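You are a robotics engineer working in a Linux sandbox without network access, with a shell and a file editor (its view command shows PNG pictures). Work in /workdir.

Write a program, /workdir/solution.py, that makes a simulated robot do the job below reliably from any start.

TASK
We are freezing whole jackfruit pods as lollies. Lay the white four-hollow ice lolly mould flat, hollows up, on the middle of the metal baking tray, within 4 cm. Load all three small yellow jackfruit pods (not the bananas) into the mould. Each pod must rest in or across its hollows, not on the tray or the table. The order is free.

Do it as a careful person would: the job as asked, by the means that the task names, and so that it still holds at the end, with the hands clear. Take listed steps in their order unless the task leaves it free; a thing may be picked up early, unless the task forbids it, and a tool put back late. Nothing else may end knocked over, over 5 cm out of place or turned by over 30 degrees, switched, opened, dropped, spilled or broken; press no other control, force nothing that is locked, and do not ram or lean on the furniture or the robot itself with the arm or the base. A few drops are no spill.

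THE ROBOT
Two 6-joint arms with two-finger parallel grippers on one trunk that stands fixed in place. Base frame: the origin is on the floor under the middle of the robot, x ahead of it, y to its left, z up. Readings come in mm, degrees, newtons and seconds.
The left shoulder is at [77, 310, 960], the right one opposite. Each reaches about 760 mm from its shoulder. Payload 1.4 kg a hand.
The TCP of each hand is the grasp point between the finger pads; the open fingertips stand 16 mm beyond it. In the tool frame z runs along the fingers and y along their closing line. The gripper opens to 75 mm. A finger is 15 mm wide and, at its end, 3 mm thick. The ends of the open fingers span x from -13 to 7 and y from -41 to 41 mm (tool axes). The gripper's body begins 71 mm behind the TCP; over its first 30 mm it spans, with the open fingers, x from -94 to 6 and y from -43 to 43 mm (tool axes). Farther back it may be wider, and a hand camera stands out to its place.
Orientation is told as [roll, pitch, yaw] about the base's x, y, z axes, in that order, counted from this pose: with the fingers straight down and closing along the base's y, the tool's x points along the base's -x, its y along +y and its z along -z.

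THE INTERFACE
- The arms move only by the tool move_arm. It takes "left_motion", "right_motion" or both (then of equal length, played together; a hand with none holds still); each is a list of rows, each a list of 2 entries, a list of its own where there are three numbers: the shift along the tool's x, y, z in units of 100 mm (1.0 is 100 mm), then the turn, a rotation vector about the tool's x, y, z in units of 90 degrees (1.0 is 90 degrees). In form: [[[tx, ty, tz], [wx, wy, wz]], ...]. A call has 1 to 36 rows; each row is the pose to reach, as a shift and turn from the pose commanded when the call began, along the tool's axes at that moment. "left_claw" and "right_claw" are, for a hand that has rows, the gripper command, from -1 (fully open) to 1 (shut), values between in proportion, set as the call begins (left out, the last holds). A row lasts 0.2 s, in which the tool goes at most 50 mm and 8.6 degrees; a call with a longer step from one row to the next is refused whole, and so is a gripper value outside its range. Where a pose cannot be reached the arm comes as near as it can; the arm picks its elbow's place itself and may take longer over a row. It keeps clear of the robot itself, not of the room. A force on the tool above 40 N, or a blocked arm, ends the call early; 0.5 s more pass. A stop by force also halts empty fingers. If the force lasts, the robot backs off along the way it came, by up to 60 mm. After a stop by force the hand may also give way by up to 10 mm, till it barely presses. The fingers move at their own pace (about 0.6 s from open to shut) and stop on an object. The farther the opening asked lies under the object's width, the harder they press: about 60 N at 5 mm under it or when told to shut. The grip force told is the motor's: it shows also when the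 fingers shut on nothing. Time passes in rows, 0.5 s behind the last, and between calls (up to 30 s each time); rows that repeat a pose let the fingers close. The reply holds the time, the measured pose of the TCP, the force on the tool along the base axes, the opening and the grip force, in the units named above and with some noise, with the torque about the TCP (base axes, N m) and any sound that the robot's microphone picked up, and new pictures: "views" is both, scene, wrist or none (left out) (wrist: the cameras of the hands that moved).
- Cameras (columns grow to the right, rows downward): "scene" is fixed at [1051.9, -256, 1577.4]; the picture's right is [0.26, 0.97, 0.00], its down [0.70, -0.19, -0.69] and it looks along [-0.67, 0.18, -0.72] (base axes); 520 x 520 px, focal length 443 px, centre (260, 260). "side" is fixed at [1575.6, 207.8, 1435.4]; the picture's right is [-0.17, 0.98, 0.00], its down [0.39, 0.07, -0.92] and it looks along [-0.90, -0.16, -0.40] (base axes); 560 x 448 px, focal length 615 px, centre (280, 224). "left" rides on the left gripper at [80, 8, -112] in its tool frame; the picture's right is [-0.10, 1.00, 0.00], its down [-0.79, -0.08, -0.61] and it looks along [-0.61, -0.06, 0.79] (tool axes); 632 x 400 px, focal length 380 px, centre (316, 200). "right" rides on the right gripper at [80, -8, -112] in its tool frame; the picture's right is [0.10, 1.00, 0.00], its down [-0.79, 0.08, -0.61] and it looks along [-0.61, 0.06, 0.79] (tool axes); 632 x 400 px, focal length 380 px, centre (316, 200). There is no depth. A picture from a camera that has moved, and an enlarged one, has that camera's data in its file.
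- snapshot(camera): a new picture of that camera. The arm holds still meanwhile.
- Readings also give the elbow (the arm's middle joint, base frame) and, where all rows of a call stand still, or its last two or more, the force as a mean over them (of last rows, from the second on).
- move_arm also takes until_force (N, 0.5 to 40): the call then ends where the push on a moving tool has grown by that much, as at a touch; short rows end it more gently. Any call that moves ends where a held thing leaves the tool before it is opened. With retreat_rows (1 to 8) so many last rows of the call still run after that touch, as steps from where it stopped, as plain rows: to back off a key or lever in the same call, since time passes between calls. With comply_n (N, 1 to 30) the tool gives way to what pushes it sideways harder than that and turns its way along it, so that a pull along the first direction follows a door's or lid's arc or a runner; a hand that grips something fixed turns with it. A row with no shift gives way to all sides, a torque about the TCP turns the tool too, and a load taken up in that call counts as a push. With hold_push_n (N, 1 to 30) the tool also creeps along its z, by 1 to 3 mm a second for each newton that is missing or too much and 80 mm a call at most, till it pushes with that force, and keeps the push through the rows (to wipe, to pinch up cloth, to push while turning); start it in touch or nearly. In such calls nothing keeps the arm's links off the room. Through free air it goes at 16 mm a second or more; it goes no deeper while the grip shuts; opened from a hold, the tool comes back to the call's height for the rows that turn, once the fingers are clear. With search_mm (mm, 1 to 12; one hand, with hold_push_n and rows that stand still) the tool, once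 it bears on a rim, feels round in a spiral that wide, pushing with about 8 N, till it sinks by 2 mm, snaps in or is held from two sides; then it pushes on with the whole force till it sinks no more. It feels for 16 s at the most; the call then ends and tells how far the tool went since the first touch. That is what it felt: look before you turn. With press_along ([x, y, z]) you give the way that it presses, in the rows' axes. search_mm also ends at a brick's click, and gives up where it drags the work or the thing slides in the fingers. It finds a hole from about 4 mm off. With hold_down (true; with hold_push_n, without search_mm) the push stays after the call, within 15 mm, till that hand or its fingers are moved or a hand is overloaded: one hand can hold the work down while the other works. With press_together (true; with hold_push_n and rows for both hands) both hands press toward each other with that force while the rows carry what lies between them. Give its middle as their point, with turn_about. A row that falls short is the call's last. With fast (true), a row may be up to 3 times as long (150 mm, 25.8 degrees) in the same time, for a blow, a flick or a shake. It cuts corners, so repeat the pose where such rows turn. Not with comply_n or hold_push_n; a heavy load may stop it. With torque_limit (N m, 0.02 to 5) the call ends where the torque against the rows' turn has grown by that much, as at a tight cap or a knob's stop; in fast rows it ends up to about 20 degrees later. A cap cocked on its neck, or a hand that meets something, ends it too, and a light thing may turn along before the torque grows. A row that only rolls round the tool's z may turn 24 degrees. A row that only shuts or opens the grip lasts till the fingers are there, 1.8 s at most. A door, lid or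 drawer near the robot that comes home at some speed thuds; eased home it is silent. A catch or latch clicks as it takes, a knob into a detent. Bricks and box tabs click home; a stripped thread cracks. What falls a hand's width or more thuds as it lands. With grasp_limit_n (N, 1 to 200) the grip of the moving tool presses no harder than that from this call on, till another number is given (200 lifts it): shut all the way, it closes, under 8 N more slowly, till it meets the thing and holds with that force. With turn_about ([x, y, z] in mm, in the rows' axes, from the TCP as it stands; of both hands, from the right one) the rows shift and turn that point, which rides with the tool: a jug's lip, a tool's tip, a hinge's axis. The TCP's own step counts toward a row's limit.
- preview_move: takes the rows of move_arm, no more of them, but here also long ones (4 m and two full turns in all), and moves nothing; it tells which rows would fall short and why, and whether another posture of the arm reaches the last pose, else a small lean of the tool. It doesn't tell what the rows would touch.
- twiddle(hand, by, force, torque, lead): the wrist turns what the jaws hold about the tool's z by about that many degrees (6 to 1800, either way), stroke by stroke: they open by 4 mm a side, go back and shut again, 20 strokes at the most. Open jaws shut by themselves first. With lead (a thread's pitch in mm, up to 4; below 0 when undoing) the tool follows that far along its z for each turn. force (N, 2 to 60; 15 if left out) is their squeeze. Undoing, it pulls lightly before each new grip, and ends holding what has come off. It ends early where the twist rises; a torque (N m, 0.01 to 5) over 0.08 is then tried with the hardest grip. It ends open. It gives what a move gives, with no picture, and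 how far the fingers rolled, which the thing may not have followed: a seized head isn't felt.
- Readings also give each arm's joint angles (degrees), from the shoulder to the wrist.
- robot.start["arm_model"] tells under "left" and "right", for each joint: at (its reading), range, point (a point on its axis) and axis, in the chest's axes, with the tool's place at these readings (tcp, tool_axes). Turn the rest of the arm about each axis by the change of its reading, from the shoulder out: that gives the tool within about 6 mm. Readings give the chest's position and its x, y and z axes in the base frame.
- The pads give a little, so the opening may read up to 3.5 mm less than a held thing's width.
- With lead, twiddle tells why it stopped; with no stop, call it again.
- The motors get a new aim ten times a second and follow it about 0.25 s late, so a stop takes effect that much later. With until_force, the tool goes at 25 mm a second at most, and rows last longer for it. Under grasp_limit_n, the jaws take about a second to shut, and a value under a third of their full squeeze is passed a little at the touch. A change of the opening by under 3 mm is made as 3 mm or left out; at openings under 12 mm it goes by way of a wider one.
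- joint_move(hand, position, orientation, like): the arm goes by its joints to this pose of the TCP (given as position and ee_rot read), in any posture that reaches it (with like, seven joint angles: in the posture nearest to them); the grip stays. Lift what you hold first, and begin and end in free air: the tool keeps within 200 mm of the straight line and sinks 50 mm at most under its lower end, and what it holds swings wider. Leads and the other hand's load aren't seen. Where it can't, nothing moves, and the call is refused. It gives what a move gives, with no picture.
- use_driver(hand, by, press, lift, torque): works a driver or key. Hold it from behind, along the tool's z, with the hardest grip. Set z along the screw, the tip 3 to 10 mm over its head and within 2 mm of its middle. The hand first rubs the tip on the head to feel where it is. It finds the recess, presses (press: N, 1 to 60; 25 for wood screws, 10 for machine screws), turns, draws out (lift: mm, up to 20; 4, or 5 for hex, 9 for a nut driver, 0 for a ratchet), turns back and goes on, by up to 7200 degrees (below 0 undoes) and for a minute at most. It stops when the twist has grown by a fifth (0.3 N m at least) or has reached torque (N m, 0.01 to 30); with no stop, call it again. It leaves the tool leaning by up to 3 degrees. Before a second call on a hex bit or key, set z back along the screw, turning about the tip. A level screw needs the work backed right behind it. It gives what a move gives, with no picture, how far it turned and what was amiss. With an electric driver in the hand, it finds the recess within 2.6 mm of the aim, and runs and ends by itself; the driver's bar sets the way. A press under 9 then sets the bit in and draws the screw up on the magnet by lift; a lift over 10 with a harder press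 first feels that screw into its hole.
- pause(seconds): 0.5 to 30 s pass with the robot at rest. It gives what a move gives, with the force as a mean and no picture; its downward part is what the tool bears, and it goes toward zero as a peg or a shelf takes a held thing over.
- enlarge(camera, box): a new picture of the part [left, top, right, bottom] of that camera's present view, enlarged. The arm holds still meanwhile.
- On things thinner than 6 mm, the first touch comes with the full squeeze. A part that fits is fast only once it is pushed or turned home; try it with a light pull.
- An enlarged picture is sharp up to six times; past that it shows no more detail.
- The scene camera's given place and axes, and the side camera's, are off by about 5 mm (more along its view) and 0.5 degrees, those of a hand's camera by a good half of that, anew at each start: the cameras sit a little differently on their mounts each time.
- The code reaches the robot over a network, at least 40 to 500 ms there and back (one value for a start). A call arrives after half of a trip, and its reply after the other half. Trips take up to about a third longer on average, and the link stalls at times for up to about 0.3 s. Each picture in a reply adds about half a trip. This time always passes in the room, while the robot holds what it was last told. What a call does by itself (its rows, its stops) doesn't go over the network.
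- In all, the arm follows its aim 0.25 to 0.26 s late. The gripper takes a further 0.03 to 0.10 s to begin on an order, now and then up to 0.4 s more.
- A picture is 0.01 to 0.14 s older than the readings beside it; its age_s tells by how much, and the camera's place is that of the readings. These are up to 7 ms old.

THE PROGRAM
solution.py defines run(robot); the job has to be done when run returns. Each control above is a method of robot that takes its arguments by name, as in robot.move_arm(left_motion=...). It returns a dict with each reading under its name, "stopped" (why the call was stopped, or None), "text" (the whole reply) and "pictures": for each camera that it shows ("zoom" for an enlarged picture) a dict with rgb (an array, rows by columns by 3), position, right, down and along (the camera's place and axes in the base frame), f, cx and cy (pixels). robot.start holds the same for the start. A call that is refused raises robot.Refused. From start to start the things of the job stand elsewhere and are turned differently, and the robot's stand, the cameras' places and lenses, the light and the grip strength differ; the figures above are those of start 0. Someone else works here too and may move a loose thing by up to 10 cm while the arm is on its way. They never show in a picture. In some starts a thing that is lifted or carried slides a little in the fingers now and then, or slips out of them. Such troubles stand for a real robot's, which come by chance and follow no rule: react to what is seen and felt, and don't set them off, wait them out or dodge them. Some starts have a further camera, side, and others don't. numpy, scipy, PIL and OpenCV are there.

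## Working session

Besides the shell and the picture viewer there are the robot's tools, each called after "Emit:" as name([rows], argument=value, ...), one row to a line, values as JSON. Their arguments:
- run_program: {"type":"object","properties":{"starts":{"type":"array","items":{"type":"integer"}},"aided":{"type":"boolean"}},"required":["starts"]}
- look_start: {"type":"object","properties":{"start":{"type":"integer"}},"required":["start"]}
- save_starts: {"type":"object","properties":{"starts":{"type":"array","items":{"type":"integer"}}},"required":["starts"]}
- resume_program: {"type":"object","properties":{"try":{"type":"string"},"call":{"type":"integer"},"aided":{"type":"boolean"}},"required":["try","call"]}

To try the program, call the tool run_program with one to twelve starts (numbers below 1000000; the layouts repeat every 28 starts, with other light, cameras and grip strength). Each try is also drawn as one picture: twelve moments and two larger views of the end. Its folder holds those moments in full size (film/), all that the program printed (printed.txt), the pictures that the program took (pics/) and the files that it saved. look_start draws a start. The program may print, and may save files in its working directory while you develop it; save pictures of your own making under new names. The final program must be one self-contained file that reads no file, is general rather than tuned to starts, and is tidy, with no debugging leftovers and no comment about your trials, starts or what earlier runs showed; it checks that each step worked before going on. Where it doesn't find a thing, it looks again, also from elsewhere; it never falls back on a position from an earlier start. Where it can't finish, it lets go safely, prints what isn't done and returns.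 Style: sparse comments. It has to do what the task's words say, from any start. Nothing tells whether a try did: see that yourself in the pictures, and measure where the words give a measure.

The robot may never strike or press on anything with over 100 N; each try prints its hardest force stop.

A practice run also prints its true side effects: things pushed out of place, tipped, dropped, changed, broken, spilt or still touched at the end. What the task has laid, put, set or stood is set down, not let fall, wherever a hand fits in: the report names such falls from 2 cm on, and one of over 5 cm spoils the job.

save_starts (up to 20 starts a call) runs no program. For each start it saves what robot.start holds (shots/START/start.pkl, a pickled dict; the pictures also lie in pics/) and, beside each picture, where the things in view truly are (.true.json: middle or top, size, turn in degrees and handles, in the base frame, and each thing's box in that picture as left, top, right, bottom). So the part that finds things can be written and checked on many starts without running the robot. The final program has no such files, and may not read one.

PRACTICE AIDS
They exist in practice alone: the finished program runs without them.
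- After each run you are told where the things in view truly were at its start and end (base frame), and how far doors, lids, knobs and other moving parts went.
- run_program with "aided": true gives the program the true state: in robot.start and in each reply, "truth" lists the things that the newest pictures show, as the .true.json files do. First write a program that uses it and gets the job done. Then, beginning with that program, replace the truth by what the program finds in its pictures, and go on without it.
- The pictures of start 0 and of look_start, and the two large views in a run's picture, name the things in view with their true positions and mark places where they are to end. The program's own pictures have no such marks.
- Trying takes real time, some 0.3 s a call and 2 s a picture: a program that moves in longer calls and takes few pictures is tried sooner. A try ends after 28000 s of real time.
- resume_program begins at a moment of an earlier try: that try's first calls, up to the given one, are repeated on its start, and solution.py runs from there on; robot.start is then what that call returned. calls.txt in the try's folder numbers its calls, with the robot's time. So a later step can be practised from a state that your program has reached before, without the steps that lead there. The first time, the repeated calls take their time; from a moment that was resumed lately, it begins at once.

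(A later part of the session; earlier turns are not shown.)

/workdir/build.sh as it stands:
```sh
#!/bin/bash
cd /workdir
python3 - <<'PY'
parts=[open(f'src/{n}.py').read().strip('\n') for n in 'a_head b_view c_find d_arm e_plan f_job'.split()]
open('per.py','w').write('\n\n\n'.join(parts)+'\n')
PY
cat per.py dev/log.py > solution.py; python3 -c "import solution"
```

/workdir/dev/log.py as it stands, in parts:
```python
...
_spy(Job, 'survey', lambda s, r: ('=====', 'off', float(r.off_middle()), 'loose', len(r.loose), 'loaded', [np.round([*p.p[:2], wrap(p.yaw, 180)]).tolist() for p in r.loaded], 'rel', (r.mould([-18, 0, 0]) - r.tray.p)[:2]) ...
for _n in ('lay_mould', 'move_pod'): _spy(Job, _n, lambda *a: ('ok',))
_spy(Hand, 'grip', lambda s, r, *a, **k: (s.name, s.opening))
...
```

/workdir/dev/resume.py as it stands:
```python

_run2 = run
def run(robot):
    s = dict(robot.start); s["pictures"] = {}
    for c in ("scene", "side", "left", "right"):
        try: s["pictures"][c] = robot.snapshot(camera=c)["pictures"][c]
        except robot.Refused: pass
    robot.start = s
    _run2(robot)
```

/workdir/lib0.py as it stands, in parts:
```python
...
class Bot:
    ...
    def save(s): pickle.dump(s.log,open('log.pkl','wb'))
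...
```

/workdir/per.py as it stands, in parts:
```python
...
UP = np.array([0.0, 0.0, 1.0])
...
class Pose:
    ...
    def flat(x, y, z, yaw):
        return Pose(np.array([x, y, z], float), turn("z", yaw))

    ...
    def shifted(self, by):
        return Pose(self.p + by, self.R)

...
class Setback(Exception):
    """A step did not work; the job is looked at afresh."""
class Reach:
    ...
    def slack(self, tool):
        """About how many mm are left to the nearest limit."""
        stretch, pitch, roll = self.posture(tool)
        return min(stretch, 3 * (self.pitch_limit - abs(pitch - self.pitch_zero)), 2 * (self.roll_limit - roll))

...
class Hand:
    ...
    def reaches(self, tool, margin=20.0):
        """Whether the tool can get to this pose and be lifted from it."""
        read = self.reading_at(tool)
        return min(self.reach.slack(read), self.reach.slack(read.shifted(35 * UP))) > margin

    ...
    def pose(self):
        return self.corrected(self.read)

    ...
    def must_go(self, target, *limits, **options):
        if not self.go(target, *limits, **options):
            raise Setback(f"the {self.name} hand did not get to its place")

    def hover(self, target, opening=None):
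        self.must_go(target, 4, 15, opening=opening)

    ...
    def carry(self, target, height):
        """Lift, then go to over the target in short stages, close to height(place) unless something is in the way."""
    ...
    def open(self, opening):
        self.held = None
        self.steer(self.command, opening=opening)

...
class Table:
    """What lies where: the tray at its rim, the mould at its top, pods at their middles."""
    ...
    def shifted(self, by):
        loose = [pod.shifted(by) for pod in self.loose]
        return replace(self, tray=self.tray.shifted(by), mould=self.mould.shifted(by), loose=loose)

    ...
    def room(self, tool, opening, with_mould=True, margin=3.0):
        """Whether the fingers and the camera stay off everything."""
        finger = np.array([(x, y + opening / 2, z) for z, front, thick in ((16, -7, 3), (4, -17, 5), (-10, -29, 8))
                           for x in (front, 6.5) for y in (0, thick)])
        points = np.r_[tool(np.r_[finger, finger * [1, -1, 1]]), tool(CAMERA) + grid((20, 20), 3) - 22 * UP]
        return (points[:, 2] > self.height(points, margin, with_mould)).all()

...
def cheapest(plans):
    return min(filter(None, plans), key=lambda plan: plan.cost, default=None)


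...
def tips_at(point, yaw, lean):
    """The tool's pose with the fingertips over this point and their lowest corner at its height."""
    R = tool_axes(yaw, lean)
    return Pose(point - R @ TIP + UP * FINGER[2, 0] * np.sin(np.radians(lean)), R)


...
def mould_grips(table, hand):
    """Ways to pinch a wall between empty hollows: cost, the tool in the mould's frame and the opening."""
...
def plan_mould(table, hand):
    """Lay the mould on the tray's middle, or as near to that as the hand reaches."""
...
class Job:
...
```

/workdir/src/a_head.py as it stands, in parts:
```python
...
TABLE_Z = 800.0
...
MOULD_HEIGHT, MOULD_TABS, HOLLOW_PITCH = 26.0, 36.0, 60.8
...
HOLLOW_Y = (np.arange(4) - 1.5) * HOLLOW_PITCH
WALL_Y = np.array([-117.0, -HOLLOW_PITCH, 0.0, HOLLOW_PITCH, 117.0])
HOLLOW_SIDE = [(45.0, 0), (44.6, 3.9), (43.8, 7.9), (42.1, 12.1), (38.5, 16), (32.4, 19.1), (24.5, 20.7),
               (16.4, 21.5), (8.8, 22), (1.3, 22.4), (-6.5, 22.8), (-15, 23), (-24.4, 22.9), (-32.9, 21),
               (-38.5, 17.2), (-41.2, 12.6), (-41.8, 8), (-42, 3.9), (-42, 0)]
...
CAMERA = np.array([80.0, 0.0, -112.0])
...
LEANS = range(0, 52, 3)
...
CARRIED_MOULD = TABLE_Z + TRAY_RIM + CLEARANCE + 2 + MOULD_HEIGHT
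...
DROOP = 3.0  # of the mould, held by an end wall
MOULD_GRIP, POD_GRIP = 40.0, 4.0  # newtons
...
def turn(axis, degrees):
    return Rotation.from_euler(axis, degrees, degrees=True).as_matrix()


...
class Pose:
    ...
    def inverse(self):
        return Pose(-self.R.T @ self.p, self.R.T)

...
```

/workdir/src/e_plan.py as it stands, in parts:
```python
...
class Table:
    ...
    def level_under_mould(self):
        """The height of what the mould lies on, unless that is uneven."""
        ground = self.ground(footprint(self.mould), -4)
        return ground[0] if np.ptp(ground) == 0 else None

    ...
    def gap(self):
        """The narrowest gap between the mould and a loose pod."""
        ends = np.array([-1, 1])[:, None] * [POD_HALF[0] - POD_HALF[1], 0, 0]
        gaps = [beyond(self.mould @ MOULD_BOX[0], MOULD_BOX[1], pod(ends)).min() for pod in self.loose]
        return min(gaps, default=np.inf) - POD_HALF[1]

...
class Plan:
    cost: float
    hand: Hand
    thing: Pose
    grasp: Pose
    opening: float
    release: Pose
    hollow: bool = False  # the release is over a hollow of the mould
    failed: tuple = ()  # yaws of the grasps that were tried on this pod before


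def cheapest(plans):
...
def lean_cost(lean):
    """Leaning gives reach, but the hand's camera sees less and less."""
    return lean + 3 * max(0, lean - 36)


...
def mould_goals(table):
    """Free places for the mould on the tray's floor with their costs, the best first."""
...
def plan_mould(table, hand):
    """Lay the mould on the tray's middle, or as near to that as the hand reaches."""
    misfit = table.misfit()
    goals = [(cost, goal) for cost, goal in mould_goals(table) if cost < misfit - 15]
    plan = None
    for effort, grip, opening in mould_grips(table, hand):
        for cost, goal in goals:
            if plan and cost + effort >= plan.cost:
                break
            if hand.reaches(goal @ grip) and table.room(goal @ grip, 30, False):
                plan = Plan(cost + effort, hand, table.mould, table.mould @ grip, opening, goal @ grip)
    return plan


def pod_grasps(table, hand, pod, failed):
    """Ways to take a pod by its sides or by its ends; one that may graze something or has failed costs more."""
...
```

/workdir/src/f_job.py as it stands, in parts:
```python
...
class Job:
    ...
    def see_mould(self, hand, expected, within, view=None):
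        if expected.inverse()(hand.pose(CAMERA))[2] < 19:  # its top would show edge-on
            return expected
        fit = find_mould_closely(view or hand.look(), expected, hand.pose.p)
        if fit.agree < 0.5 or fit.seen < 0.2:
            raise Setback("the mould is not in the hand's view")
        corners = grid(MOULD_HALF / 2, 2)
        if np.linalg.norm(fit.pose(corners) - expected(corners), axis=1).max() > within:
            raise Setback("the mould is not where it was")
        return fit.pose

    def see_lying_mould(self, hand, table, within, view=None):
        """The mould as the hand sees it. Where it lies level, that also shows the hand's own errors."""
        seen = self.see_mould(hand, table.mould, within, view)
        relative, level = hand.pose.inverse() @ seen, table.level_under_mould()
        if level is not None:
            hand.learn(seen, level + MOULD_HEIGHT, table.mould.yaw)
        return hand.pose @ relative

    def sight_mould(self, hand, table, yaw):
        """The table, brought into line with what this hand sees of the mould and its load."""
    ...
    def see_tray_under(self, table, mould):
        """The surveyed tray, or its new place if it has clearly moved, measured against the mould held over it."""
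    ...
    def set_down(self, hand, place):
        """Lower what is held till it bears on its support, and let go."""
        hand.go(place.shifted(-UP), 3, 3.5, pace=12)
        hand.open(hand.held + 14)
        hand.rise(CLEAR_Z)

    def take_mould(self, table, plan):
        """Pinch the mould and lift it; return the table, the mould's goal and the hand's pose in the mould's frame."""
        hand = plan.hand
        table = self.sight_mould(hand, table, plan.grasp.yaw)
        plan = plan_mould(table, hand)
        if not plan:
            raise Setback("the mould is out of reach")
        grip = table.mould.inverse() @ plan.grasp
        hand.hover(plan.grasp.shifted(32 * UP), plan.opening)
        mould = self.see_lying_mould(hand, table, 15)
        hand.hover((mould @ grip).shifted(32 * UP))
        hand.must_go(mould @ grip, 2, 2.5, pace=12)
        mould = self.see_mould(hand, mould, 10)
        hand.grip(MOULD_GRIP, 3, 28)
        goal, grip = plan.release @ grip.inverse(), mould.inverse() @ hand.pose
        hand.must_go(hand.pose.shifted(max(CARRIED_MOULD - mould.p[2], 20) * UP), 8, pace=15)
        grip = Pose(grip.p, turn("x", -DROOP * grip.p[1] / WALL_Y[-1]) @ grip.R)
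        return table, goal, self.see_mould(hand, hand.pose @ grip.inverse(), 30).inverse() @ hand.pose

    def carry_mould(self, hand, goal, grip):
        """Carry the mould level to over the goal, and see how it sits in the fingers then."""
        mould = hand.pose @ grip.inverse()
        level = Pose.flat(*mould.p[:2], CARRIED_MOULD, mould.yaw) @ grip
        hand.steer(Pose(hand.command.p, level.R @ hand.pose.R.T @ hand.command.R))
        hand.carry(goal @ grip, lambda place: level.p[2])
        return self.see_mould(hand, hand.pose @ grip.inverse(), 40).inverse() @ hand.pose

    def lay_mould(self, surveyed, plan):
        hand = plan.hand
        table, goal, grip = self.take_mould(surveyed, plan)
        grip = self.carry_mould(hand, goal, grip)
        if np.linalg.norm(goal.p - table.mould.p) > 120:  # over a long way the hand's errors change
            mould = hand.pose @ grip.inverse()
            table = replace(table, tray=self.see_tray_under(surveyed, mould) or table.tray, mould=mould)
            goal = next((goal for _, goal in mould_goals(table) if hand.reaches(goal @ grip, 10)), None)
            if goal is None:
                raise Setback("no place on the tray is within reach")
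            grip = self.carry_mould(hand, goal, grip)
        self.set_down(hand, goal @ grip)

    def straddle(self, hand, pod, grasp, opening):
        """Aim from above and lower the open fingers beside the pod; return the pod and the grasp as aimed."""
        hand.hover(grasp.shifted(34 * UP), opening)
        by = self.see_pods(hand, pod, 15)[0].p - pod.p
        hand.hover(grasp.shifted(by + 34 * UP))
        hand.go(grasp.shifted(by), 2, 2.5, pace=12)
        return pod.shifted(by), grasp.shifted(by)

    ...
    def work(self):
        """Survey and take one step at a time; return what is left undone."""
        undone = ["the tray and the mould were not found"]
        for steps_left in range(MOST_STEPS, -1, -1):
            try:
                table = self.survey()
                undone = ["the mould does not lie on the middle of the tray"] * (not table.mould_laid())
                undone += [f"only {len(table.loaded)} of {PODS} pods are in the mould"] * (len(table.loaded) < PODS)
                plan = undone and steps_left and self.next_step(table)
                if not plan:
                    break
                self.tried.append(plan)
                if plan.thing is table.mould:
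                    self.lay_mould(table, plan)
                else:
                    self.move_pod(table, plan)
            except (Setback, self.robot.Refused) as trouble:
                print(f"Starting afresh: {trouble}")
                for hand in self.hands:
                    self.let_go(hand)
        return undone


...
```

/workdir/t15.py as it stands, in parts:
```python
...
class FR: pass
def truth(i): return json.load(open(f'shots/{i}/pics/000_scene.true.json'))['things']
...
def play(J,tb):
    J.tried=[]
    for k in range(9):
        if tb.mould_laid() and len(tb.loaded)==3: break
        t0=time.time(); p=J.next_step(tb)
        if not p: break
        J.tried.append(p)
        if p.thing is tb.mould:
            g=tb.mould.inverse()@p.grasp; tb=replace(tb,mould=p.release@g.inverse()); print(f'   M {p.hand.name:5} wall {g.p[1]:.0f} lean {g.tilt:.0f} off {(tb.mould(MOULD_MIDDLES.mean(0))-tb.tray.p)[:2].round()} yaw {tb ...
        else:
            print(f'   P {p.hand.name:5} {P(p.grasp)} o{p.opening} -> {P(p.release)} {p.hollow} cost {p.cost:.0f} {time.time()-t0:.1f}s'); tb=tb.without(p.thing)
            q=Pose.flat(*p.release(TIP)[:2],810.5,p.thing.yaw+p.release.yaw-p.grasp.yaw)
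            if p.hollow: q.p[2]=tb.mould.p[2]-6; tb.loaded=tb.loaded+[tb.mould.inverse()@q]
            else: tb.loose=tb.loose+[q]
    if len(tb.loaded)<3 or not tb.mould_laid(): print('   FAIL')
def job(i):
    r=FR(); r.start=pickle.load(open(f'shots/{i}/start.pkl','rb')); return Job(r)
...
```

```bash
cd /workdir && cat > t30.py <<'EOF'
from t15 import *
seen=set()
for i in range(28):
    TT=truth(i); T={t['name']:t for t in TT}; x,y=T['baking tray']['centre'][:2]
    if (x,y) in seen: continue
    seen.add((x,y)); J=job(i); row=[]
    for a in range(0,360,45):
        dx,dy=100*np.cos(np.radians(a)),100*np.sin(np.radians(a))
        tb=Table(Pose.flat(x,y,818,0),Pose.flat(x+39+dx,y+350+dy,826,0),[Pose.flat(*t['centre'],t['yaw']-8) for t in TT if t['name']=='jackfruit pod'],[])
        g=[len(list(mould_grips(tb,h))) for h in J.hands]
        p=cheapest(plan_mould(tb,h) for h in J.hands)
        row.append(f'{a}:{g[0]}/{g[1]}:'+(f'{p.cost:.0f}' if p else 'NONE'))
    print(i,x,y,' '.join(row))
EOF
time python t30.py; python - <<'EOF'
import json
for t in json.load(open('/workdir/shots/6/pics/000_scene.true.json'))['things']: print(t['name'],t.get('centre'),t.get('size'),t.get('yaw'))
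EOF
```

```text
0 530.0 -100.0 0:32/0:69 45:44/0:69 90:67/0:69 135:90/0:69 180:90/4:69 225:86/12:69 270:48/5:69 315:37/0:69
1 530.0 50.0 0:29/0:56 45:32/0:52 90:53/0:37 135:81/0:37 180:90/0:37 225:90/0:37 270:52/0:37 315:43/0:42
2 580.0 -50.0 0:13/0:123 45:23/0:105 90:48/0:86 135:75/0:86 180:88/0:86 225:75/1:86 270:37/0:86 315:22/0:86
3 480.0 50.0 0:48/0:37 45:51/0:32 90:72/0:18 135:88/0:18 180:90/0:18 225:90/0:18 270:68/0:18 315:60/0:23
4 580.0 -100.0 0:12/0:124 45:25/0:124 90:50/0:114 135:76/0:114 180:87/1:114 225:71/6:114 270:33/2:114 315:19/0:114
5 530.0 -50.0 0:33/0:64 45:42/0:59 90:65/0:54 135:89/0:54 180:90/0:54 225:89/4:54 270:51/2:54 315:41/0:54
6 630.0 -150.0 0:0/0:NONE 45:6/0:321 90:33/0:298 135:59/0:298 180:65/2:175 225:47/6:120 270:15/1:234 315:3/0:321
7 480.0 -100.0 0:50/0:54 45:61/0:54 90:87/0:54 135:90/0:54 180:90/7:54 225:90/19:54 270:61/9:54 315:54/1:54
9 530.0 0.0 0:32/0:52 45:38/0:47 90:61/0:45 135:86/0:45 180:90/0:45 225:90/0:45 270:52/0:45 315:43/0:47
17 530.0 -150.0 0:29/0:102 45:44/0:102 90:68/0:102 135:90/0:102 180:90/13:88 225:81/22:59 270:42/8:92 315:31/1:102
19 630.0 0.0 0:0/0:NONE 45:5/0:160 90:25/0:105 135:53/0:102 180:67/0:102 225:58/0:102 270:24/0:102 315:6/0:142
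20 480.0 -50.0 0:51/0:42 45:59/0:42 90:83/0:40 135:90/0:40 180:90/1:40 225:90/9:40 270:65/5:40 315:58/0:40
22 580.0 -150.0 0:10/0:157 45:26/0:157 90:51/0:157 135:76/0:157 180:83/5:120 225:66/13:87 270:28/5:120 315:15/0:157
26 480.0 0.0 0:50/0:37 45:55/0:32 90:77/0:30 135:90/0:30 180:90/0:30 225:90/2:30 270:68/1:30 315:60/0:32
ice lolly mould [651.0, 200.0, 813.0] [241.0, 134.0, 26.0] -90.0
tray None [325.0, 225.0] -90.0
jackfruit pod [539.0, -387.0, 810.0] [59.0, 39.0, 21.0] 0.0
jackfruit pod [518.0, 111.0, 810.0] [54.0, 36.0, 20.0] -90.0
jackfruit pod [559.0, -480.0, 811.0] [57.0, 38.0, 21.0] 0.0
baking tray [630.0, -150.0, 809.0] [360.0, 260.0, 18.0] -90.0
real	1m50.075s
user	1m45.916s
sys	0m0.237s
```

```bash
cd /workdir && ls runs/023_start258 runs/023_start258/film; ls runs | tail -30
```

```text
runs/023_start258:
calls.txt
film
film.png
log.pkl
notes.txt
pics
printed.txt
solution.py

runs/023_start258/film:
00_0s.png
01_2s.png
02_2s.png
03_11s.png
04_11s.png
05_16s.png
06_16s.png
07_23s.png
08_23s.png
09_23s.png
10_23s.png
11_27s.png
019_start156
019_start158
019_start160
019_start162
020_start162
021_start162
022_start169
022_start171
022_start172
022_start174
022_start177
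022_start185
022_start187
022_start190
022_start194
022_start202
022_start218
022_start230
023_start243
023_start246
023_start252
023_start254
023_start256
023_start258
023_start259
023_start269
023_start274
023_start284
023_start286
023_start314
```

```bash
cd /workdir && cat > t31.py <<'EOF'
from t15 import *
J=job(6); h=J.hands[0]
print(h.reach.base,h.reach.links,h.reach.wrist,h.reach.pitch_limit)
for mx,my in ((769,200),(755,188),(769,350),(740,270),(740,130)):
    m=Pose.flat(mx,my,826,0); print(mx,my)
    for gx in (-15,-30,-60,-80):
        for wall in (117,0):
            print('  ',gx,wall,[(l,int(min(h.reach.slack(t),h.reach.slack(t.shifted(35*UP))))) for l in (36,45,51,57,63,70,80) for t in [m@tips_at(np.array([gx,wall,-16.0]),0,l)]])
EOF
python t31.py; ls runs/023_start258/pics
```

```text
[ 60.16  299.888 960.1  ] [ 20.03596806 264.04492049 252.26569816  73.98829684] [-4.40492715e+01  3.36535756e-02 -1.66378942e+02] 88.0
769 200
   -15 117 [(36, -55), (45, -17), (51, 6), (57, 28), (63, 48), (70, 67), (80, 83)]
   -15 0 [(36, -63), (45, -25), (51, -2), (57, 19), (63, 39), (70, 58), (80, 74)]
   -30 117 [(36, -41), (45, -2), (51, 21), (57, 43), (63, 63), (70, 82), (80, 98)]
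   -30 0 [(36, -49), (45, -11), (51, 12), (57, 34), (63, 54), (70, 73), (80, 88)]
   -60 117 [(36, -11), (45, 26), (51, 50), (57, 73), (63, 93), (70, 112), (80, 100)]
   -60 0 [(36, -20), (45, 17), (51, 41), (57, 63), (63, 83), (70, 102), (80, 107)]
   -80 117 [(36, 7), (45, 46), (51, 70), (57, 92), (63, 112), (70, 132), (80, 89)]
   -80 0 [(36, -1), (45, 36), (51, 60), (57, 82), (63, 102), (70, 122), (80, 96)]
755 188
   -15 117 [(36, -41), (45, -3), (51, 20), (57, 42), (63, 62), (70, 81), (80, 97)]
   -15 0 [(36, -52), (45, -14), (51, 9), (57, 31), (63, 50), (70, 69), (80, 85)]
   -30 117 [(36, -27), (45, 11), (51, 35), (57, 57), (63, 77), (70, 96), (80, 110)]
   -30 0 [(36, -38), (45, 0), (51, 23), (57, 45), (63, 65), (70, 84), (80, 100)]
   -60 117 [(36, 1), (45, 40), (51, 64), (57, 87), (63, 107), (70, 126), (80, 92)]
   -60 0 [(36, -9), (45, 28), (51, 52), (57, 74), (63, 94), (70, 113), (80, 101)]
   -80 117 [(36, 21), (45, 60), (51, 84), (57, 106), (63, 127), (70, 138), (80, 81)]
   -80 0 [(36, 9), (45, 47), (51, 71), (57, 93), (63, 113), (70, 133), (80, 90)]
769 350
   -15 117 [(36, -78), (45, -40), (51, -17), (57, 3), (63, 23), (70, 42), (80, 57)]
   -15 0 [(36, -57), (45, -19), (51, 4), (57, 26), (63, 46), (70, 65), (80, 81)]
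   -30 117 [(36, -64), (45, -26), (51, -3), (57, 18), (63, 37), (70, 56), (80, 71)]
   -30 0 [(36, -43), (45, -4), (51, 19), (57, 41), (63, 61), (70, 80), (80, 96)]
   -60 117 [(36, -36), (45, 1), (51, 24), (57, 46), (63, 65), (70, 84), (80, 100)]
   -60 0 [(36, -13), (45, 24), (51, 48), (57, 70), (63, 90), (70, 110), (80, 102)]
   -80 117 [(36, -17), (45, 19), (51, 43), (57, 65), (63, 84), (70, 103), (80, 108)]
   -80 0 [(36, 5), (45, 44), (51, 68), (57, 90), (63, 110), (70, 130), (80, 90)]
740 270
   -15 117 [(36, -33), (45, 4), (51, 28), (57, 50), (63, 70), (70, 89), (80, 104)]
   -15 0 [(36, -28), (45, 10), (51, 34), (57, 56), (63, 76), (70, 95), (80, 110)]
   -30 117 [(36, -19), (45, 18), (51, 42), (57, 64), (63, 84), (70, 104), (80, 106)]
   -30 0 [(36, -13), (45, 25), (51, 49), (57, 71), (63, 91), (70, 110), (80, 101)]
   -60 117 [(36, 9), (45, 47), (51, 71), (57, 94), (63, 114), (70, 133), (80, 89)]
   -60 0 [(36, 15), (45, 54), (51, 78), (57, 101), (63, 121), (70, 140), (80, 84)]
   -80 117 [(36, 28), (45, 66), (51, 91), (57, 113), (63, 133), (70, 136), (80, 78)]
   -80 0 [(36, 34), (45, 73), (51, 98), (57, 120), (63, 141), (70, 131), (80, 73)]
740 130
   -15 117 [(36, -29), (45, 8), (51, 32), (57, 54), (63, 74), (70, 94), (80, 109)]
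   -15 0 [(36, -51), (45, -14), (51, 8), (57, 30), (63, 49), (70, 68), (80, 84)]
   -30 117 [(36, -15), (45, 23), (51, 47), (57, 69), (63, 89), (70, 108), (80, 103)]
   -30 0 [(36, -37), (45, 0), (51, 22), (57, 44), (63, 63), (70, 82), (80, 98)]
   -60 117 [(36, 13), (45, 52), (51, 76), (57, 99), (63, 119), (70, 138), (80, 86)]
   -60 0 [(36, -10), (45, 27), (51, 50), (57, 72), (63, 92), (70, 111), (80, 104)]
   -80 117 [(36, 33), (45, 71), (51, 96), (57, 118), (63, 138), (70, 133), (80, 75)]
   -80 0 [(36, 8), (45, 45), (51, 69), (57, 91), (63, 110), (70, 129), (80, 93)]
000_left.json
000_left.png
000_right.json
000_right.png
000_scene.json
000_scene.png
000_side.json
000_side.png
002_scene.json
002_scene.png
003_zoom.json
003_zoom.png
004_zoom.json
004_zoom.png
007_left.json
007_left.png
010_left.json
010_left.png
015_scene.json
015_scene.png
016_zoom.json
016_zoom.png
017_zoom.json
017_zoom.png
```

View /workdir/runs/023_start258/pics/007_left.png

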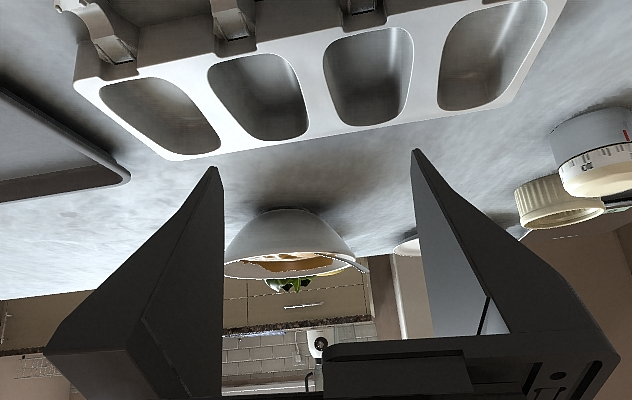

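View /workdir/runs/023_start258/film.png

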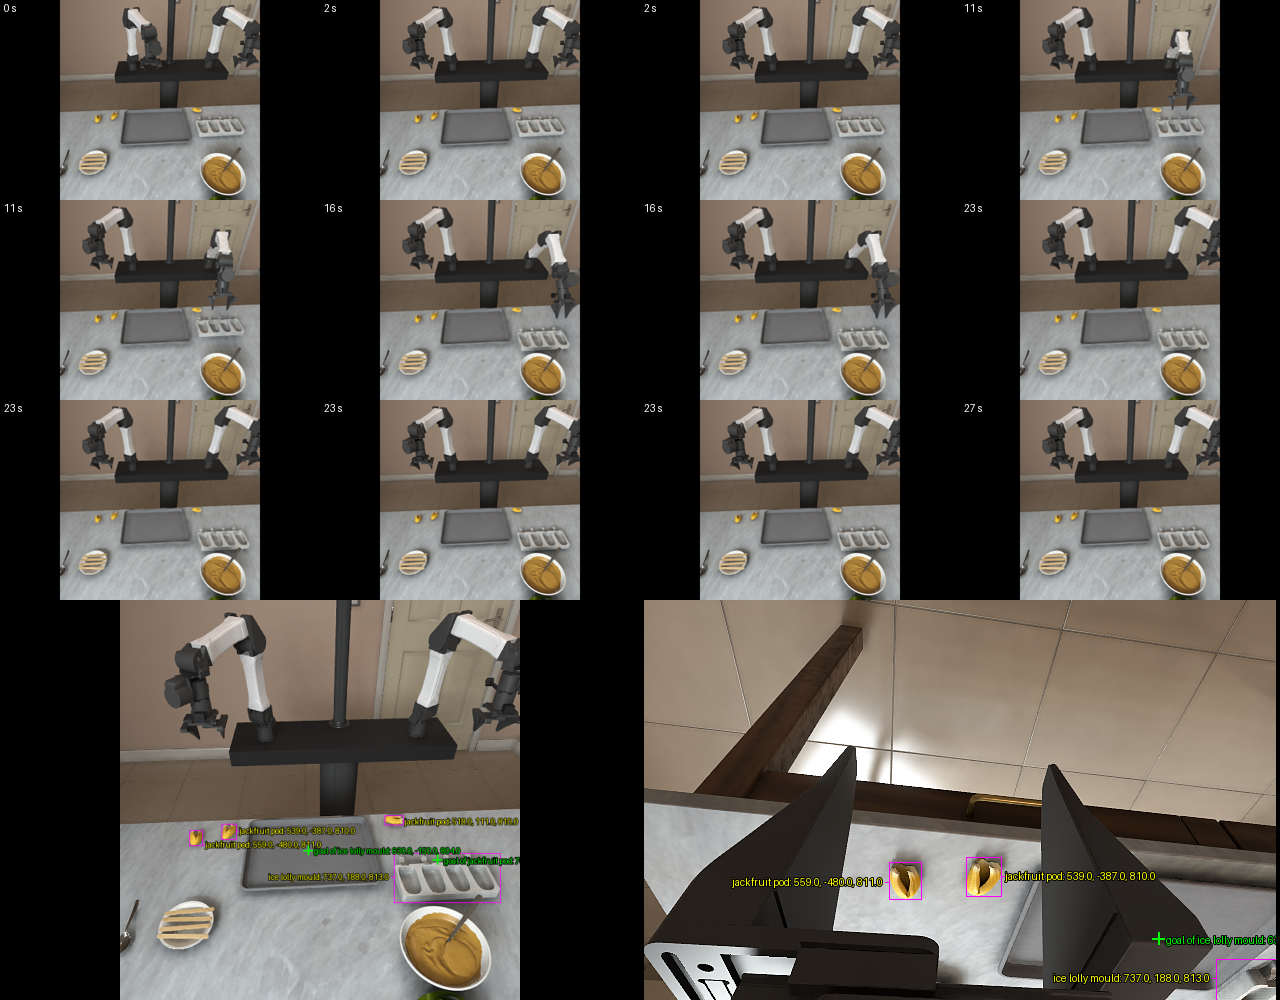

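```bash
cd /workdir && grep -nE 'find_mould |find_tray|find_pods' runs/023_start286/notes.txt | sed -n 1,22p | cut -c1-200; grep -nE 'find_mould ' runs/023_start258/notes.txt | cut -c1-200; grep -h -E 'find_mould ' runs/02[23]_start*/notes.txt | awk '{for(i=1;i<=NF;i++) if($i=="yaw") print int($(i+1)/4)*4}' | sort -n | uniq -c
```

```text
4:4 find_tray [ 641.5 -158.   818. ] yaw 0.3 tilt 0.0 agree 0.66 seen 0.93 2.1s
6:6 find_tray [ 641.3 -156.8  818. ] yaw 0.2 tilt 0.0 agree 0.72 seen 1.00 0.5s
7:7 find_mould [679.9 190.9 826. ] yaw 0.3 tilt 0.0 agree 0.86 seen 1.00 1.5s
9:9 find_mould [679.6 190.9 826. ] yaw 0.4 tilt 0.0 agree 0.88 seen 1.00 0.7s
10:10 find_pods [529.5 102.9 810.5] yaw 77.7 tilt 0.0; [ 554.1 -390.4  810.5] yaw 162.6 tilt 0.0; [ 573.7 -480.9  810.5] yaw -170.8 tilt 0.0 0.1s
11:11 find_pods  0.0s
18:19 find_pods  0.0s
34:42 find_tray [ 641.6 -157.7  818. ] yaw 0.5 tilt 0.0 agree 0.66 seen 0.93 1.9s
36:44 find_tray [ 641.3 -156.8  818. ] yaw 0.2 tilt 0.0 agree 0.72 seen 1.00 0.5s
37:45 find_mould [662.9 187.1 826. ] yaw -4.5 tilt 0.0 agree 0.85 seen 1.00 1.3s
39:47 find_mould [662.8 187.1 826. ] yaw -4.3 tilt 0.0 agree 0.87 seen 1.00 0.7s
40:48 find_pods [529.7 102.9 810.5] yaw 75.2 tilt 0.0; [ 554.3 -390.4  810.5] yaw 162.1 tilt 0.0; [ 573.6 -481.   810.5] yaw -170.1 tilt 0.0 0.1s
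41:49 find_pods [537.8 106.3 820. ] yaw 80.9 tilt 0.0 0.0s
48:57 find_pods  0.0s
56:69 find_tray [ 641.5 -158.   818. ] yaw 0.3 tilt 0.0 agree 0.65 seen 0.93 1.9s
58:71 find_tray [ 641.3 -156.7  818. ] yaw 0.2 tilt 0.0 agree 0.71 seen 1.00 0.5s
59:72 find_mould [730.3 239.1 826. ] yaw -5.0 tilt 0.0 agree 0.87 seen 1.00 1.4s
61:74 find_mould [730.2 239.1 826. ] yaw -5.0 tilt 0.0 agree 0.88 seen 1.00 0.8s
62:75 find_pods [529.4 102.9 810.5] yaw 77.5 tilt 0.0; [ 554.1 -390.5  810.5] yaw 162.7 tilt 0.0; [ 573.6 -481.1  810.5] yaw -169.6 tilt 0.0 0.1s
63:76 find_pods  0.0s
70:84 find_pods  0.0s
73:88 find_pods [515.  117.4 810.5] yaw 77.3 tilt 0.0 0.0s
7:7 find_mould [677.7 201.1 826. ] yaw 0.1 tilt 0.0 agree 0.80 seen 1.00 1.2s
9:9 find_mould [677.6 201.2 826. ] yaw -0.1 tilt 0.0 agree 0.84 seen 1.00 0.7s
29:34 find_mould [762.4 189.6 826. ] yaw 0.2 tilt 0.0 agree 0.87 seen 1.00 1.4s
31:36 find_mould [762.4 189.7 826. ] yaw 0.2 tilt 0.0 agree 0.86 seen 1.00 0.8s
     19 -4
    295 0
      1 4
```

```bash
cd /workdir && grep -E 'learn' runs/023_start286/notes.txt | head -8; cat > t32.py <<'EOF'
from t15 import *
r=FR(); r.start=pickle.load(open('runs/023_start286/log.pkl','rb'))[0][2]; J=Job(r); h=J.hands[0]
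print(h.reach.base)
tb=Table(Pose.flat(641.3,-156.7,818,0.2),Pose.flat(730.2,239.1,826,-5),[Pose.flat(529.4,102.9,810.5,77.5)],[])
for e in ([0,0,0,0],):
  h.errors=np.array(e,float)
  for wall in (117,61,0):
    print(wall,[(l,int(min(h.reach.slack(t),h.reach.slack(t.shifted(35*UP)))),tb.room(t,48,False)) for l in (42,45,48,51) for t in [tb.mould@tips_at(np.array([-15,wall,-16.0]),0,l)]])
  print([(round(c),g.p[1].round(),round(g.tilt),o) for c,g,o in mould_grips(tb,h)], plan_mould(tb,h))
EOF
python t32.py | cut -c1-400
```

```text
18 learn left [-3.7 -0.8  4.   0.5]
24 learn left [-3.6 -1.1  4.2  0.8]
56 learn left [-3.2 -0.3  4.6  0.2]
83 learn left [-3.7 -0.2  5.1  0.2]
143 learn left [-3.6 -0.3  5.3  0.1]
[ 60.26  299.988 960.   ]
117 [(42, -6, np.True_), (45, 6, np.True_), (48, 18, np.True_), (51, 29, np.True_)]
61 [(42, 2, np.True_), (45, 14, np.True_), (48, 27, np.True_), (51, 38, np.True_)]
0 [(42, 5, np.True_), (45, 18, np.True_), (48, 30, np.True_), (51, 42, np.True_)]
[(142, np.float64(-61.0), 48, 48), (130, np.float64(0.0), 48, 48), (142, np.float64(61.0), 48, 48), (160, np.float64(-61.0), 51, 48), (148, np.float64(0.0), 51, 48), (160, np.float64(61.0), 51, 48), (194, np.float64(117.0), 51, 48)] Plan(cost=np.float64(348.8965631459995), hand=<per.Hand object at 0x7f07fe83e120>, thing=Pose(p=array([730.2, 239.1, 826. ]), R=array([[ 0.9961947 ,  0.08715574,  0.  
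       [-0.08715574,  0.9961947 , -0.        ],
       [-0.        ,  0.        ,  1.        ]])), grasp=Pose(p=array([713.06728245, 358.04583955, 825.12057501]), R=array([[-0.62692564,  0.08715574,  0.77418869],
       [ 0.05484889,  0.9961947 , -0.06773273],
       [-0.77714596,  0.        , -0.62932039]])), opening=48, release=Pose(p=array([613.91553468, -27.79480429, 829.12057501]), R=array([[-0.62931656, -0.00349065,  0.77714123],
       [-0.00219674,  0.99999391,  0.00271275],
       [-0.77714596,  0.        , -0.62932039]])), hollow=False, failed=())
```

```bash
cd /workdir && cat runs/0{16,19,22,23}_start*/printed.txt | sort | uniq -c; cat src/c_find.py | sed -n 1,70p; python - <<'EOF'
from PIL import Image
a=Image.open('/workdir/runs/023_start258/pics/007_left.png').crop((40,0,440,130)).resize((1200,390),Image.LANCZOS)
b=Image.open('/workdir/runs/023_start258/pics/004_zoom.png'); print(b.size)
im=Image.new('RGB',(1200,390+b.size[1])); im.paste(a,(0,0)); im.paste(b,(0,390))
c=Image.open('/workdir/runs/023_start258/pics/010_left.png'); im.paste(c,(560,390)); im.save('/workdir/m.png')
EOF
```

```text
     44 Done: the mould is on the tray with all three pods in it.
      1 Not done: only 2 of 3 pods are in the mould
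      1 Not done: the mould does not lie on the middle of the tray
      1 Not done: the mould does not lie on the middle of the tray; only 0 of 3 pods are in the mould
      1 Not done: the mould does not lie on the middle of the tray; only 1 of 3 pods are in the mould
      2 Starting afresh: the fingers do not get down beside the pod
      6 Starting afresh: the left hand lost what it held
      2 Starting afresh: the mould is not in the hand's view
     14 Starting afresh: the mould is not where it was
      3 Starting afresh: the pod is not between the fingers
      5 Starting afresh: the pod is not where it was
     10 Starting afresh: the right hand lost what it held
      1 While letting go: the left arm stopped: stopped in row 1 (left hand): the held thing left the tool; the commanded pose is now the measured one
      2 While letting go: the right arm stopped: stopped in row 1 (right hand): the held thing left the tool; the commanded pose is now the measured one


# ---------------------------------------------------------------- finding things

def yellowness(view):
    red, green, blue = np.moveaxis(view.balanced(), 2, 0)
    return (green - blue) / (red + 0.05) * (red > 0.25) * (green < 0.97 * red) * (green > 0.6 * red)


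def hull_area(points):
    return cv2.contourArea(cv2.convexHull(points))


def cut_at_waist(points):
    """The blob's two parts if it has a waist, as two pods that touch do; else the blob."""
    sides = [along > limit for along in (points @ turn("z", angle)[:2, 0] for angle in range(0, 180, 10))
             for limit in np.percentile(along, range(35, 66, 5))]
    parts = min(([points[side], points[~side]] for side in sides), key=lambda parts: sum(map(hull_area, parts)))
    return parts if sum(map(hull_area, parts)) < 0.93 * hull_area(points) else [points]


def find_pods(view, z, centre, half, whole=True):
    """Poses (x along the length) of yellow things of a pod's size, as ellipsoids with their middles at height z."""
    x, y = (np.arange(c - h, c + h) for c, h in zip(centre, half * np.ones(2)))
    yellow, shown = view.from_above(yellowness(view), x, y, z)
    yellow *= shown
    border = cv2.erode(shown, np.ones((5, 5)), borderValue=0) == 0
    strong = cv2.morphologyEx((yellow > 0.3).astype(np.uint8), cv2.MORPH_CLOSE, np.ones((7, 7)))
    _, labels, boxes, _ = cv2.connectedComponentsWithStats(strong)
    blobs, pods = [], []
    for k in np.flatnonzero((boxes[:, 4] > 250) & (boxes[:, 4] < 5500)):
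        blob = labels == k
        if np.percentile(yellow[blob], 75) < 0.38 or whole and border[blob].any():
            continue
        pale = blob.astype(np.uint8)
        for _ in range(6):
            pale = cv2.dilate(pale, np.ones((3, 3))) & ((yellow > 0.2) | blob)
        points = np.argwhere(pale).astype(np.int32)
        blobs += cut_at_waist(points) if hull_area(points) > 2900 else [points]
    for points in blobs:
        m = cv2.moments(cv2.convexHull(points))
        middle = np.array([x[0] + m["m10"] / m["m00"], y[0] + m["m01"] / m["m00"], z])
        slant = (middle - view.camera.p)[:2] / (view.camera.p[2] - z)
        shape = 4 * np.array([[m["mu20"], m["mu11"]], [m["mu11"], m["mu02"]]]) / m["m00"]
        squares, axes = np.linalg.eigh(shape - POD_HALF[2] ** 2 * np.outer(slant, slant))
        size = np.sqrt(np.maximum(squares[::-1], 1))
        if 15 < size[0] < 42 and 7 < size[1] < 30 and np.linalg.norm(slant) < 3:
            pods.append(Pose.flat(*middle, np.degrees(np.arctan2(axes[1, 1], axes[0, 1]))))
    return pods


def shows_pod(view, pod):
    """Whether the picture is yellow where the pod should be, from however flat an angle."""
    yellow = cv2.morphologyEx((yellowness(view) > 0.2).astype(np.uint8), cv2.MORPH_CLOSE, np.ones((25, 25)))
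    return replace(view, clear=yellow).shows(view.project(pod(grid(POD_HALF / 2, 5)))).mean() > 0.45


def best(fits):
    return max(fits, key=lambda fit: fit.score)


def at_height(view, pose, z):
    """The pose laid flat and moved along its line of sight to height z."""
    return Pose.flat(*view.on_plane(view.project(pose.p), z), pose.yaw)


def fit_roughly(view, edges, pose):
    reach = np.clip(7 * view.f / np.linalg.norm(pose.p - view.camera.p), 3, 10)
    return fit_edges(view, edges, pose, (15, 15, 15, 1.5, 1.5, 3), reach=reach)

(520, 520)
```

View /workdir/m.png

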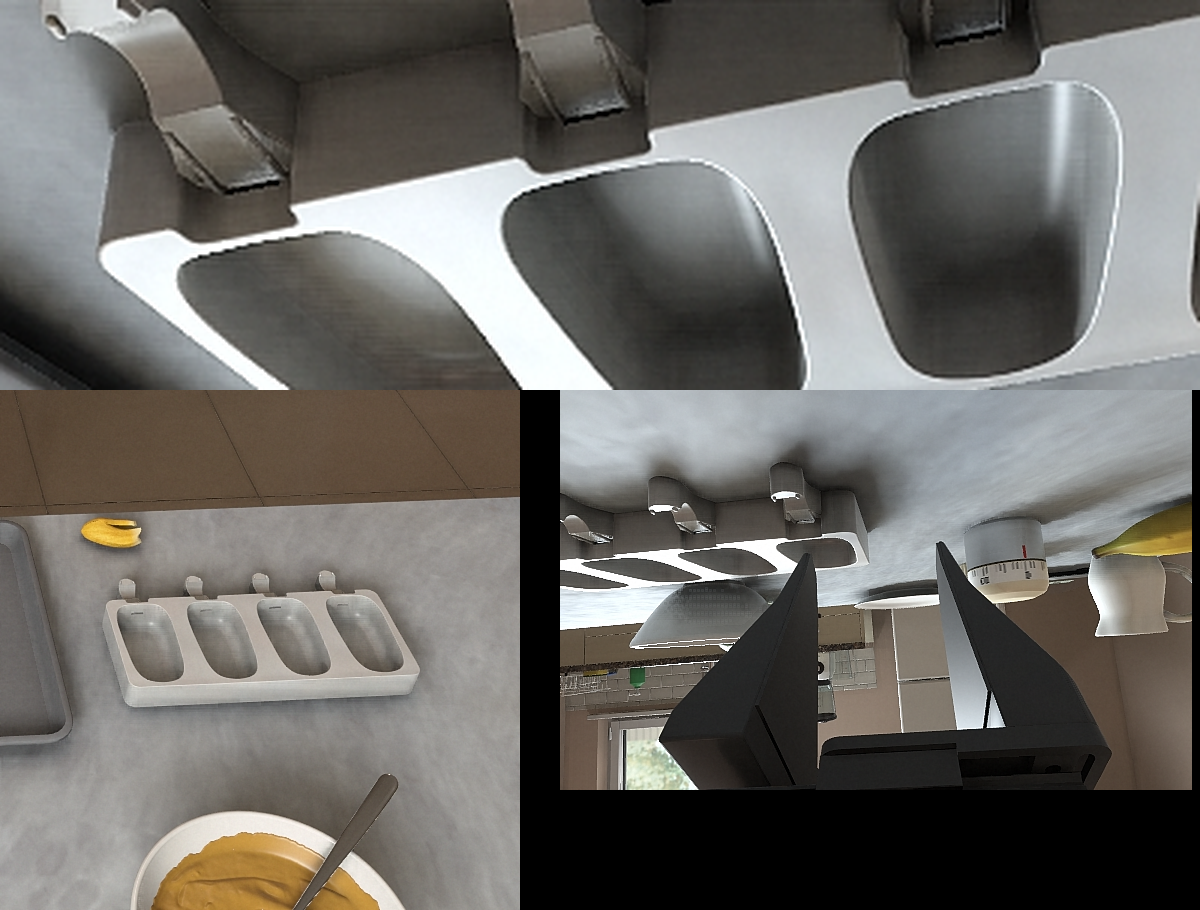

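```bash
cd /workdir && cp -r src src_023 && python - <<'EOF'
import re
def sub(path, old, new):
    s=open(path).read(); assert s.count(old)==1,(path,old,s.count(old)); open(path,'w').write(s.replace(old,new))
sub('src/a_head.py','''WALL_Y = np.array([-117.0, -HOLLOW_PITCH, 0.0, HOLLOW_PITCH, 117.0])
''','''WALL_Y = np.array([-117.0, -HOLLOW_PITCH, 0.0, HOLLOW_PITCH, 117.0])
TAB_X = -75.0  # of the posts at the tabs' ends
''')
sub('src/e_plan.py','''    failed: tuple = ()  # yaws of the grasps that were tried on this pod before
''','''    failed: tuple = ()  # yaws of the grasps that were tried on this pod before
    drawn: bool = False  # the thing is not lifted
''')
sub('src/e_plan.py','''    return plan


def pod_grasps(''','''    return plan or plan_draw(table, hand)


def plan_draw(table, hand):
    """Draw a mould that lies too far out for that nearer, by one of its tabs."""
    plans = []
    for length, heading in product((80, 50), (0, -25, 25, -50, 50)):
        way = turn("z", heading) @ [-length, 0, 0]
        stages = [replace(table, mould=table.mould.shifted(share * way)) for share in (0, 0.5, 1)]
        if all(stage.level_under_mould() == TABLE_Z and stage.gap() >= min(10, table.gap()) for stage in stages):
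            for lean, y, yaw in product(LEANS, HOLLOW_Y, (0, 180)):
                grasp = table.mould @ tips_at(np.array([TAB_X, y, 5 - MOULD_HEIGHT]), yaw, lean)
                if all(hand.reaches(tool) and table.room(tool, 48, False) for tool in (grasp, grasp.shifted(way))):
                    cost = 600 - length + 0.5 * abs(heading) + lean_cost(lean) + 0.2 * abs(y)
                    plans.append(Plan(cost, hand, table.mould, grasp, 48, grasp.shifted(way), drawn=True))
    return cheapest(plans)


def pod_grasps(''')
sub('src/f_job.py','''        if expected.inverse()(hand.pose(CAMERA))[2] < 19:  # its top would show edge-on
''','''        x, _, z = expected.inverse()(hand.pose(CAMERA))
        if z < 0.118 * abs(x):  # its top would show edge-on
''')
s=open('src/f_job.py').read()
a=s.index('    def take_mould('); b=s.index('    def carry_mould(')
s=s[:a]+'''    def pinch_mould(self, table, plan):
        """Aim from above and shut the fingers on the mould; return it as it was seen last."""
        hand, grip = plan.hand, table.mould.inverse() @ plan.grasp
        hand.hover(plan.grasp.shifted(32 * UP), plan.opening)
        mould = self.see_lying_mould(hand, table, 15)
        hand.hover((mould @ grip).shifted(32 * UP))
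        hand.must_go(mould @ grip, 2, 2.5, pace=12)
        mould = self.see_mould(hand, mould, 10)
        hand.grip(MOULD_GRIP, 3, 28)
        return mould

    def lift_mould(self, hand, mould):
        """Return the hand's pose in the frame of the lifted mould."""
        grip = mould.inverse() @ hand.pose
        hand.must_go(hand.pose.shifted(max(CARRIED_MOULD - mould.p[2], 20) * UP), 8, pace=15)
        grip = Pose(grip.p, turn("x", -DROOP * grip.p[1] / WALL_Y[-1]) @ grip.R)
        return self.see_mould(hand, hand.pose @ grip.inverse(), 30).inverse() @ hand.pose

'''+s[b:]
a=s.index('    def lay_mould('); b=s.index('    def straddle(')
s=s[:a]+'''    def lay_mould(self, hand, surveyed, table, goal, grip):
        grip = self.carry_mould(hand, goal, grip)
        if np.linalg.norm(goal.p - table.mould.p) > 120:  # over a long way the hand's errors change
            mould = hand.pose @ grip.inverse()
            table = replace(table, tray=self.see_tray_under(surveyed, mould) or table.tray, mould=mould)
            goal = next((goal for _, goal in mould_goals(table) if hand.reaches(goal @ grip, 10)), None)
            if goal is None:
                raise Setback("no place on the tray is within reach")
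            grip = self.carry_mould(hand, goal, grip)
        self.set_down(hand, goal @ grip)

    def move_mould(self, surveyed, plan):
        hand = plan.hand
        table = self.sight_mould(hand, surveyed, plan.grasp.yaw)
        plan = plan_mould(table, hand)
        if not plan:
            raise Setback("the mould is out of reach")
        mould = self.pinch_mould(table, plan)
        if plan.drawn:
            place = hand.pose.shifted(plan.release.p - plan.grasp.p)
            hand.carry(place, lambda _: place.p[2])
            self.set_down(hand, place)
        else:
            goal = plan.release @ plan.grasp.inverse() @ table.mould
            self.lay_mould(hand, surveyed, table, goal, self.lift_mould(hand, mould))

'''+s[b:]
s=s.replace("                    self.lay_mould(table, plan)","                    self.move_mould(table, plan)")
open('src/f_job.py','w').write(s)
sub('dev/log.py',"('lay_mould', 'move_pod')","('move_mould', 'move_pod')")
EOF
./build.sh; cat > t33.py <<'EOF'
from t15 import *
for i,(x,y) in ((6,(630,-150)),(19,(630,0))):
    TT=truth(i); J=job(i)
    for e in (0,-4,4):
      for dx,dy,yaw in ((100,0,0),(86,50,-6),(86,-50,6),(120,0,0)):
        J.hands[0].errors=np.array([e,0,0,0.]); print(i,e,dx,dy,yaw,end=' ')
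        tb=Table(Pose.flat(x,y,818,0),Pose.flat(x+39+dx,y+350+dy,826,yaw),[Pose.flat(*t['centre'],t['yaw']-8) for t in TT if t['name']=='jackfruit pod'],[])
        for k in range(3):
            t0=time.time(); p=cheapest(plan_mould(tb,h) for h in J.hands)
            if not p: print('NONE',end=''); break
            g=tb.mould.inverse()@p.grasp; old=tb.mould.p; tb=replace(tb,mould=p.release@g.inverse())
            print('DRAW' if p.drawn else 'LAY',p.hand.name,f'y{g.p[1]:.0f} l{g.tilt:.0f}',(tb.mould.p-old)[:2].round(),f'{time.time()-t0:.1f}s',end=' | ')
            if not p.drawn: break
        print()
EOF
python t33.py; head -20 runs/023_start258/calls.txt | cut -c1-100
```

```text
6 0 100 0 0 DRAW left y30 l42 [-80.   0.] 0.6s | LAY left y117 l42 [ -76. -326.] 0.8s | 
6 0 86 50 -6 DRAW left y-30 l39 [-80.  -0.] 0.7s | LAY left y117 l42 [ -62. -376.] 0.8s | 
6 0 86 -50 6 LAY left y117 l51 [-119. -300.] 0.4s | 
6 0 120 0 0 DRAW left y30 l48 [-80.   0.] 0.6s | LAY left y117 l42 [ -96. -326.] 0.6s | 
6 -4 100 0 0 DRAW left y30 l45 [-80.   0.] 1.5s | LAY left y117 l48 [ -68. -326.] 3.0s | 
6 -4 86 50 -6 DRAW left y-30 l42 [-80.   0.] 1.5s | LAY left y117 l48 [ -53. -376.] 3.7s | 
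6 -4 86 -50 6 NONE
6 -4 120 0 0 DRAW left y30 l51 [-80.   0.] 1.4s | LAY left y117 l48 [ -88. -326.] 1.8s | 
6 4 100 0 0 LAY left y117 l51 [-110. -350.] 0.8s | 
6 4 86 50 -6 LAY left y61 l51 [-125. -376.] 1.5s | 
6 4 86 -50 6 LAY left y117 l48 [-104. -292.] 0.7s | 
6 4 120 0 0 DRAW left y30 l42 [-80.   0.] 1.3s | LAY left y117 l48 [ -58. -342.] 1.9s | 
19 0 100 0 0 DRAW left y-30 l42 [-80.   0.] 0.6s | LAY left y61 l42 [ -34. -350.] 0.6s | 
19 0 86 50 -6 LAY left y-61 l51 [-125. -376.] 0.5s | 
19 0 86 -50 6 LAY left y61 l51 [-101. -303.] 0.4s | 
19 0 120 0 0 DRAW left y-30 l45 [-80.   0.] 0.7s | LAY left y61 l45 [ -54. -350.] 0.6s | 
19 -4 100 0 0 DRAW left y-30 l45 [-80.   0.] 1.3s | LAY left y61 l45 [ -38. -350.] 1.3s | 
19 -4 86 50 -6 DRAW left y-30 l42 [-80.   0.] 1.3s | LAY left y61 l45 [ -24. -400.] 1.9s | 
19 -4 86 -50 6 NONE
19 -4 120 0 0 DRAW left y-30 l51 [-80.   0.] 1.2s | LAY left y61 l48 [ -54. -350.] 1.1s | 
19 4 100 0 0 LAY left y0 l51 [-110. -350.] 0.7s | 
19 4 86 50 -6 LAY left y0 l51 [ -97. -400.] 1.2s | 
19 4 86 -50 6 LAY left y-0 l48 [-100. -300.] 0.6s | 
19 4 120 0 0 DRAW left y-30 l42 [-80.   0.] 1.5s | LAY left y61 l39 [ -54. -350.] 1.2s | 
1 2.3 s move_arm
2 2.4 s snapshot
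3 4.6 s enlarge
4 6.5 s enlarge
5 11.1 s move_arm
6 11.2 s snapshot
7 16.1 s move_arm
8 16.2 s snapshot
9 19.1 s move_arm
10 19.9 s move_arm
11 22.7 s move_arm
12 22.8 s snapshot
13 25.2 s enlarge
14 27.4 s enlarge
```

```bash
cd /workdir && python - <<'EOF'
s=open('src/e_plan.py').read()
s=s.replace("for share in (0, 0.5, 1)]","for share in (0.5, 1)]").replace('"""Draw a mould that lies too far out for that nearer, by one of its tabs."""','"""Draw a mould whose walls are out of reach nearer over the table, by one of its tabs."""')
open('src/e_plan.py','w').write(s)
EOF
./build.sh && python t33.py | grep -e '-4 86 -50'; cat dev/resume.py >> solution.py; sed -n 20,45p runs/023_start286/calls.txt | tr '\n' ';'
```

```text
6 -4 86 -50 6 DRAW left y30 l45 [-73.  34.] 0.9s | LAY left y117 l48 [ -61. -310.] 2.8s | 
19 -4 86 -50 6 DRAW left y-30 l42 [-73.  34.] 0.9s | LAY left y61 l45 [ -28. -330.] 0.9s | 
20 40.9 s move_arm;21 41.0 s snapshot;22 46.6 s move_arm;23 46.6 s snapshot;24 49.5 s move_arm;25 50.2 s move_arm;26 53.0 s move_arm;27 53.1 s snapshot;28 55.2 s enlarge;29 57.2 s enlarge;30 66.0 s move_arm;31 66.1 s snapshot;32 68.0 s move_arm;33 68.1 s snapshot;34 72.1 s move_arm;35 72.2 s snapshot;36 73.6 s move_arm;37 74.4 s move_arm;38 75.8 s move_arm;39 76.8 s move_arm;40 77.5 s move_arm;41 77.6 s snapshot;42 78.4 s move_arm;43 79.8 s move_arm;44 80.6 s move_arm;45 80.7 s snapshot;
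```

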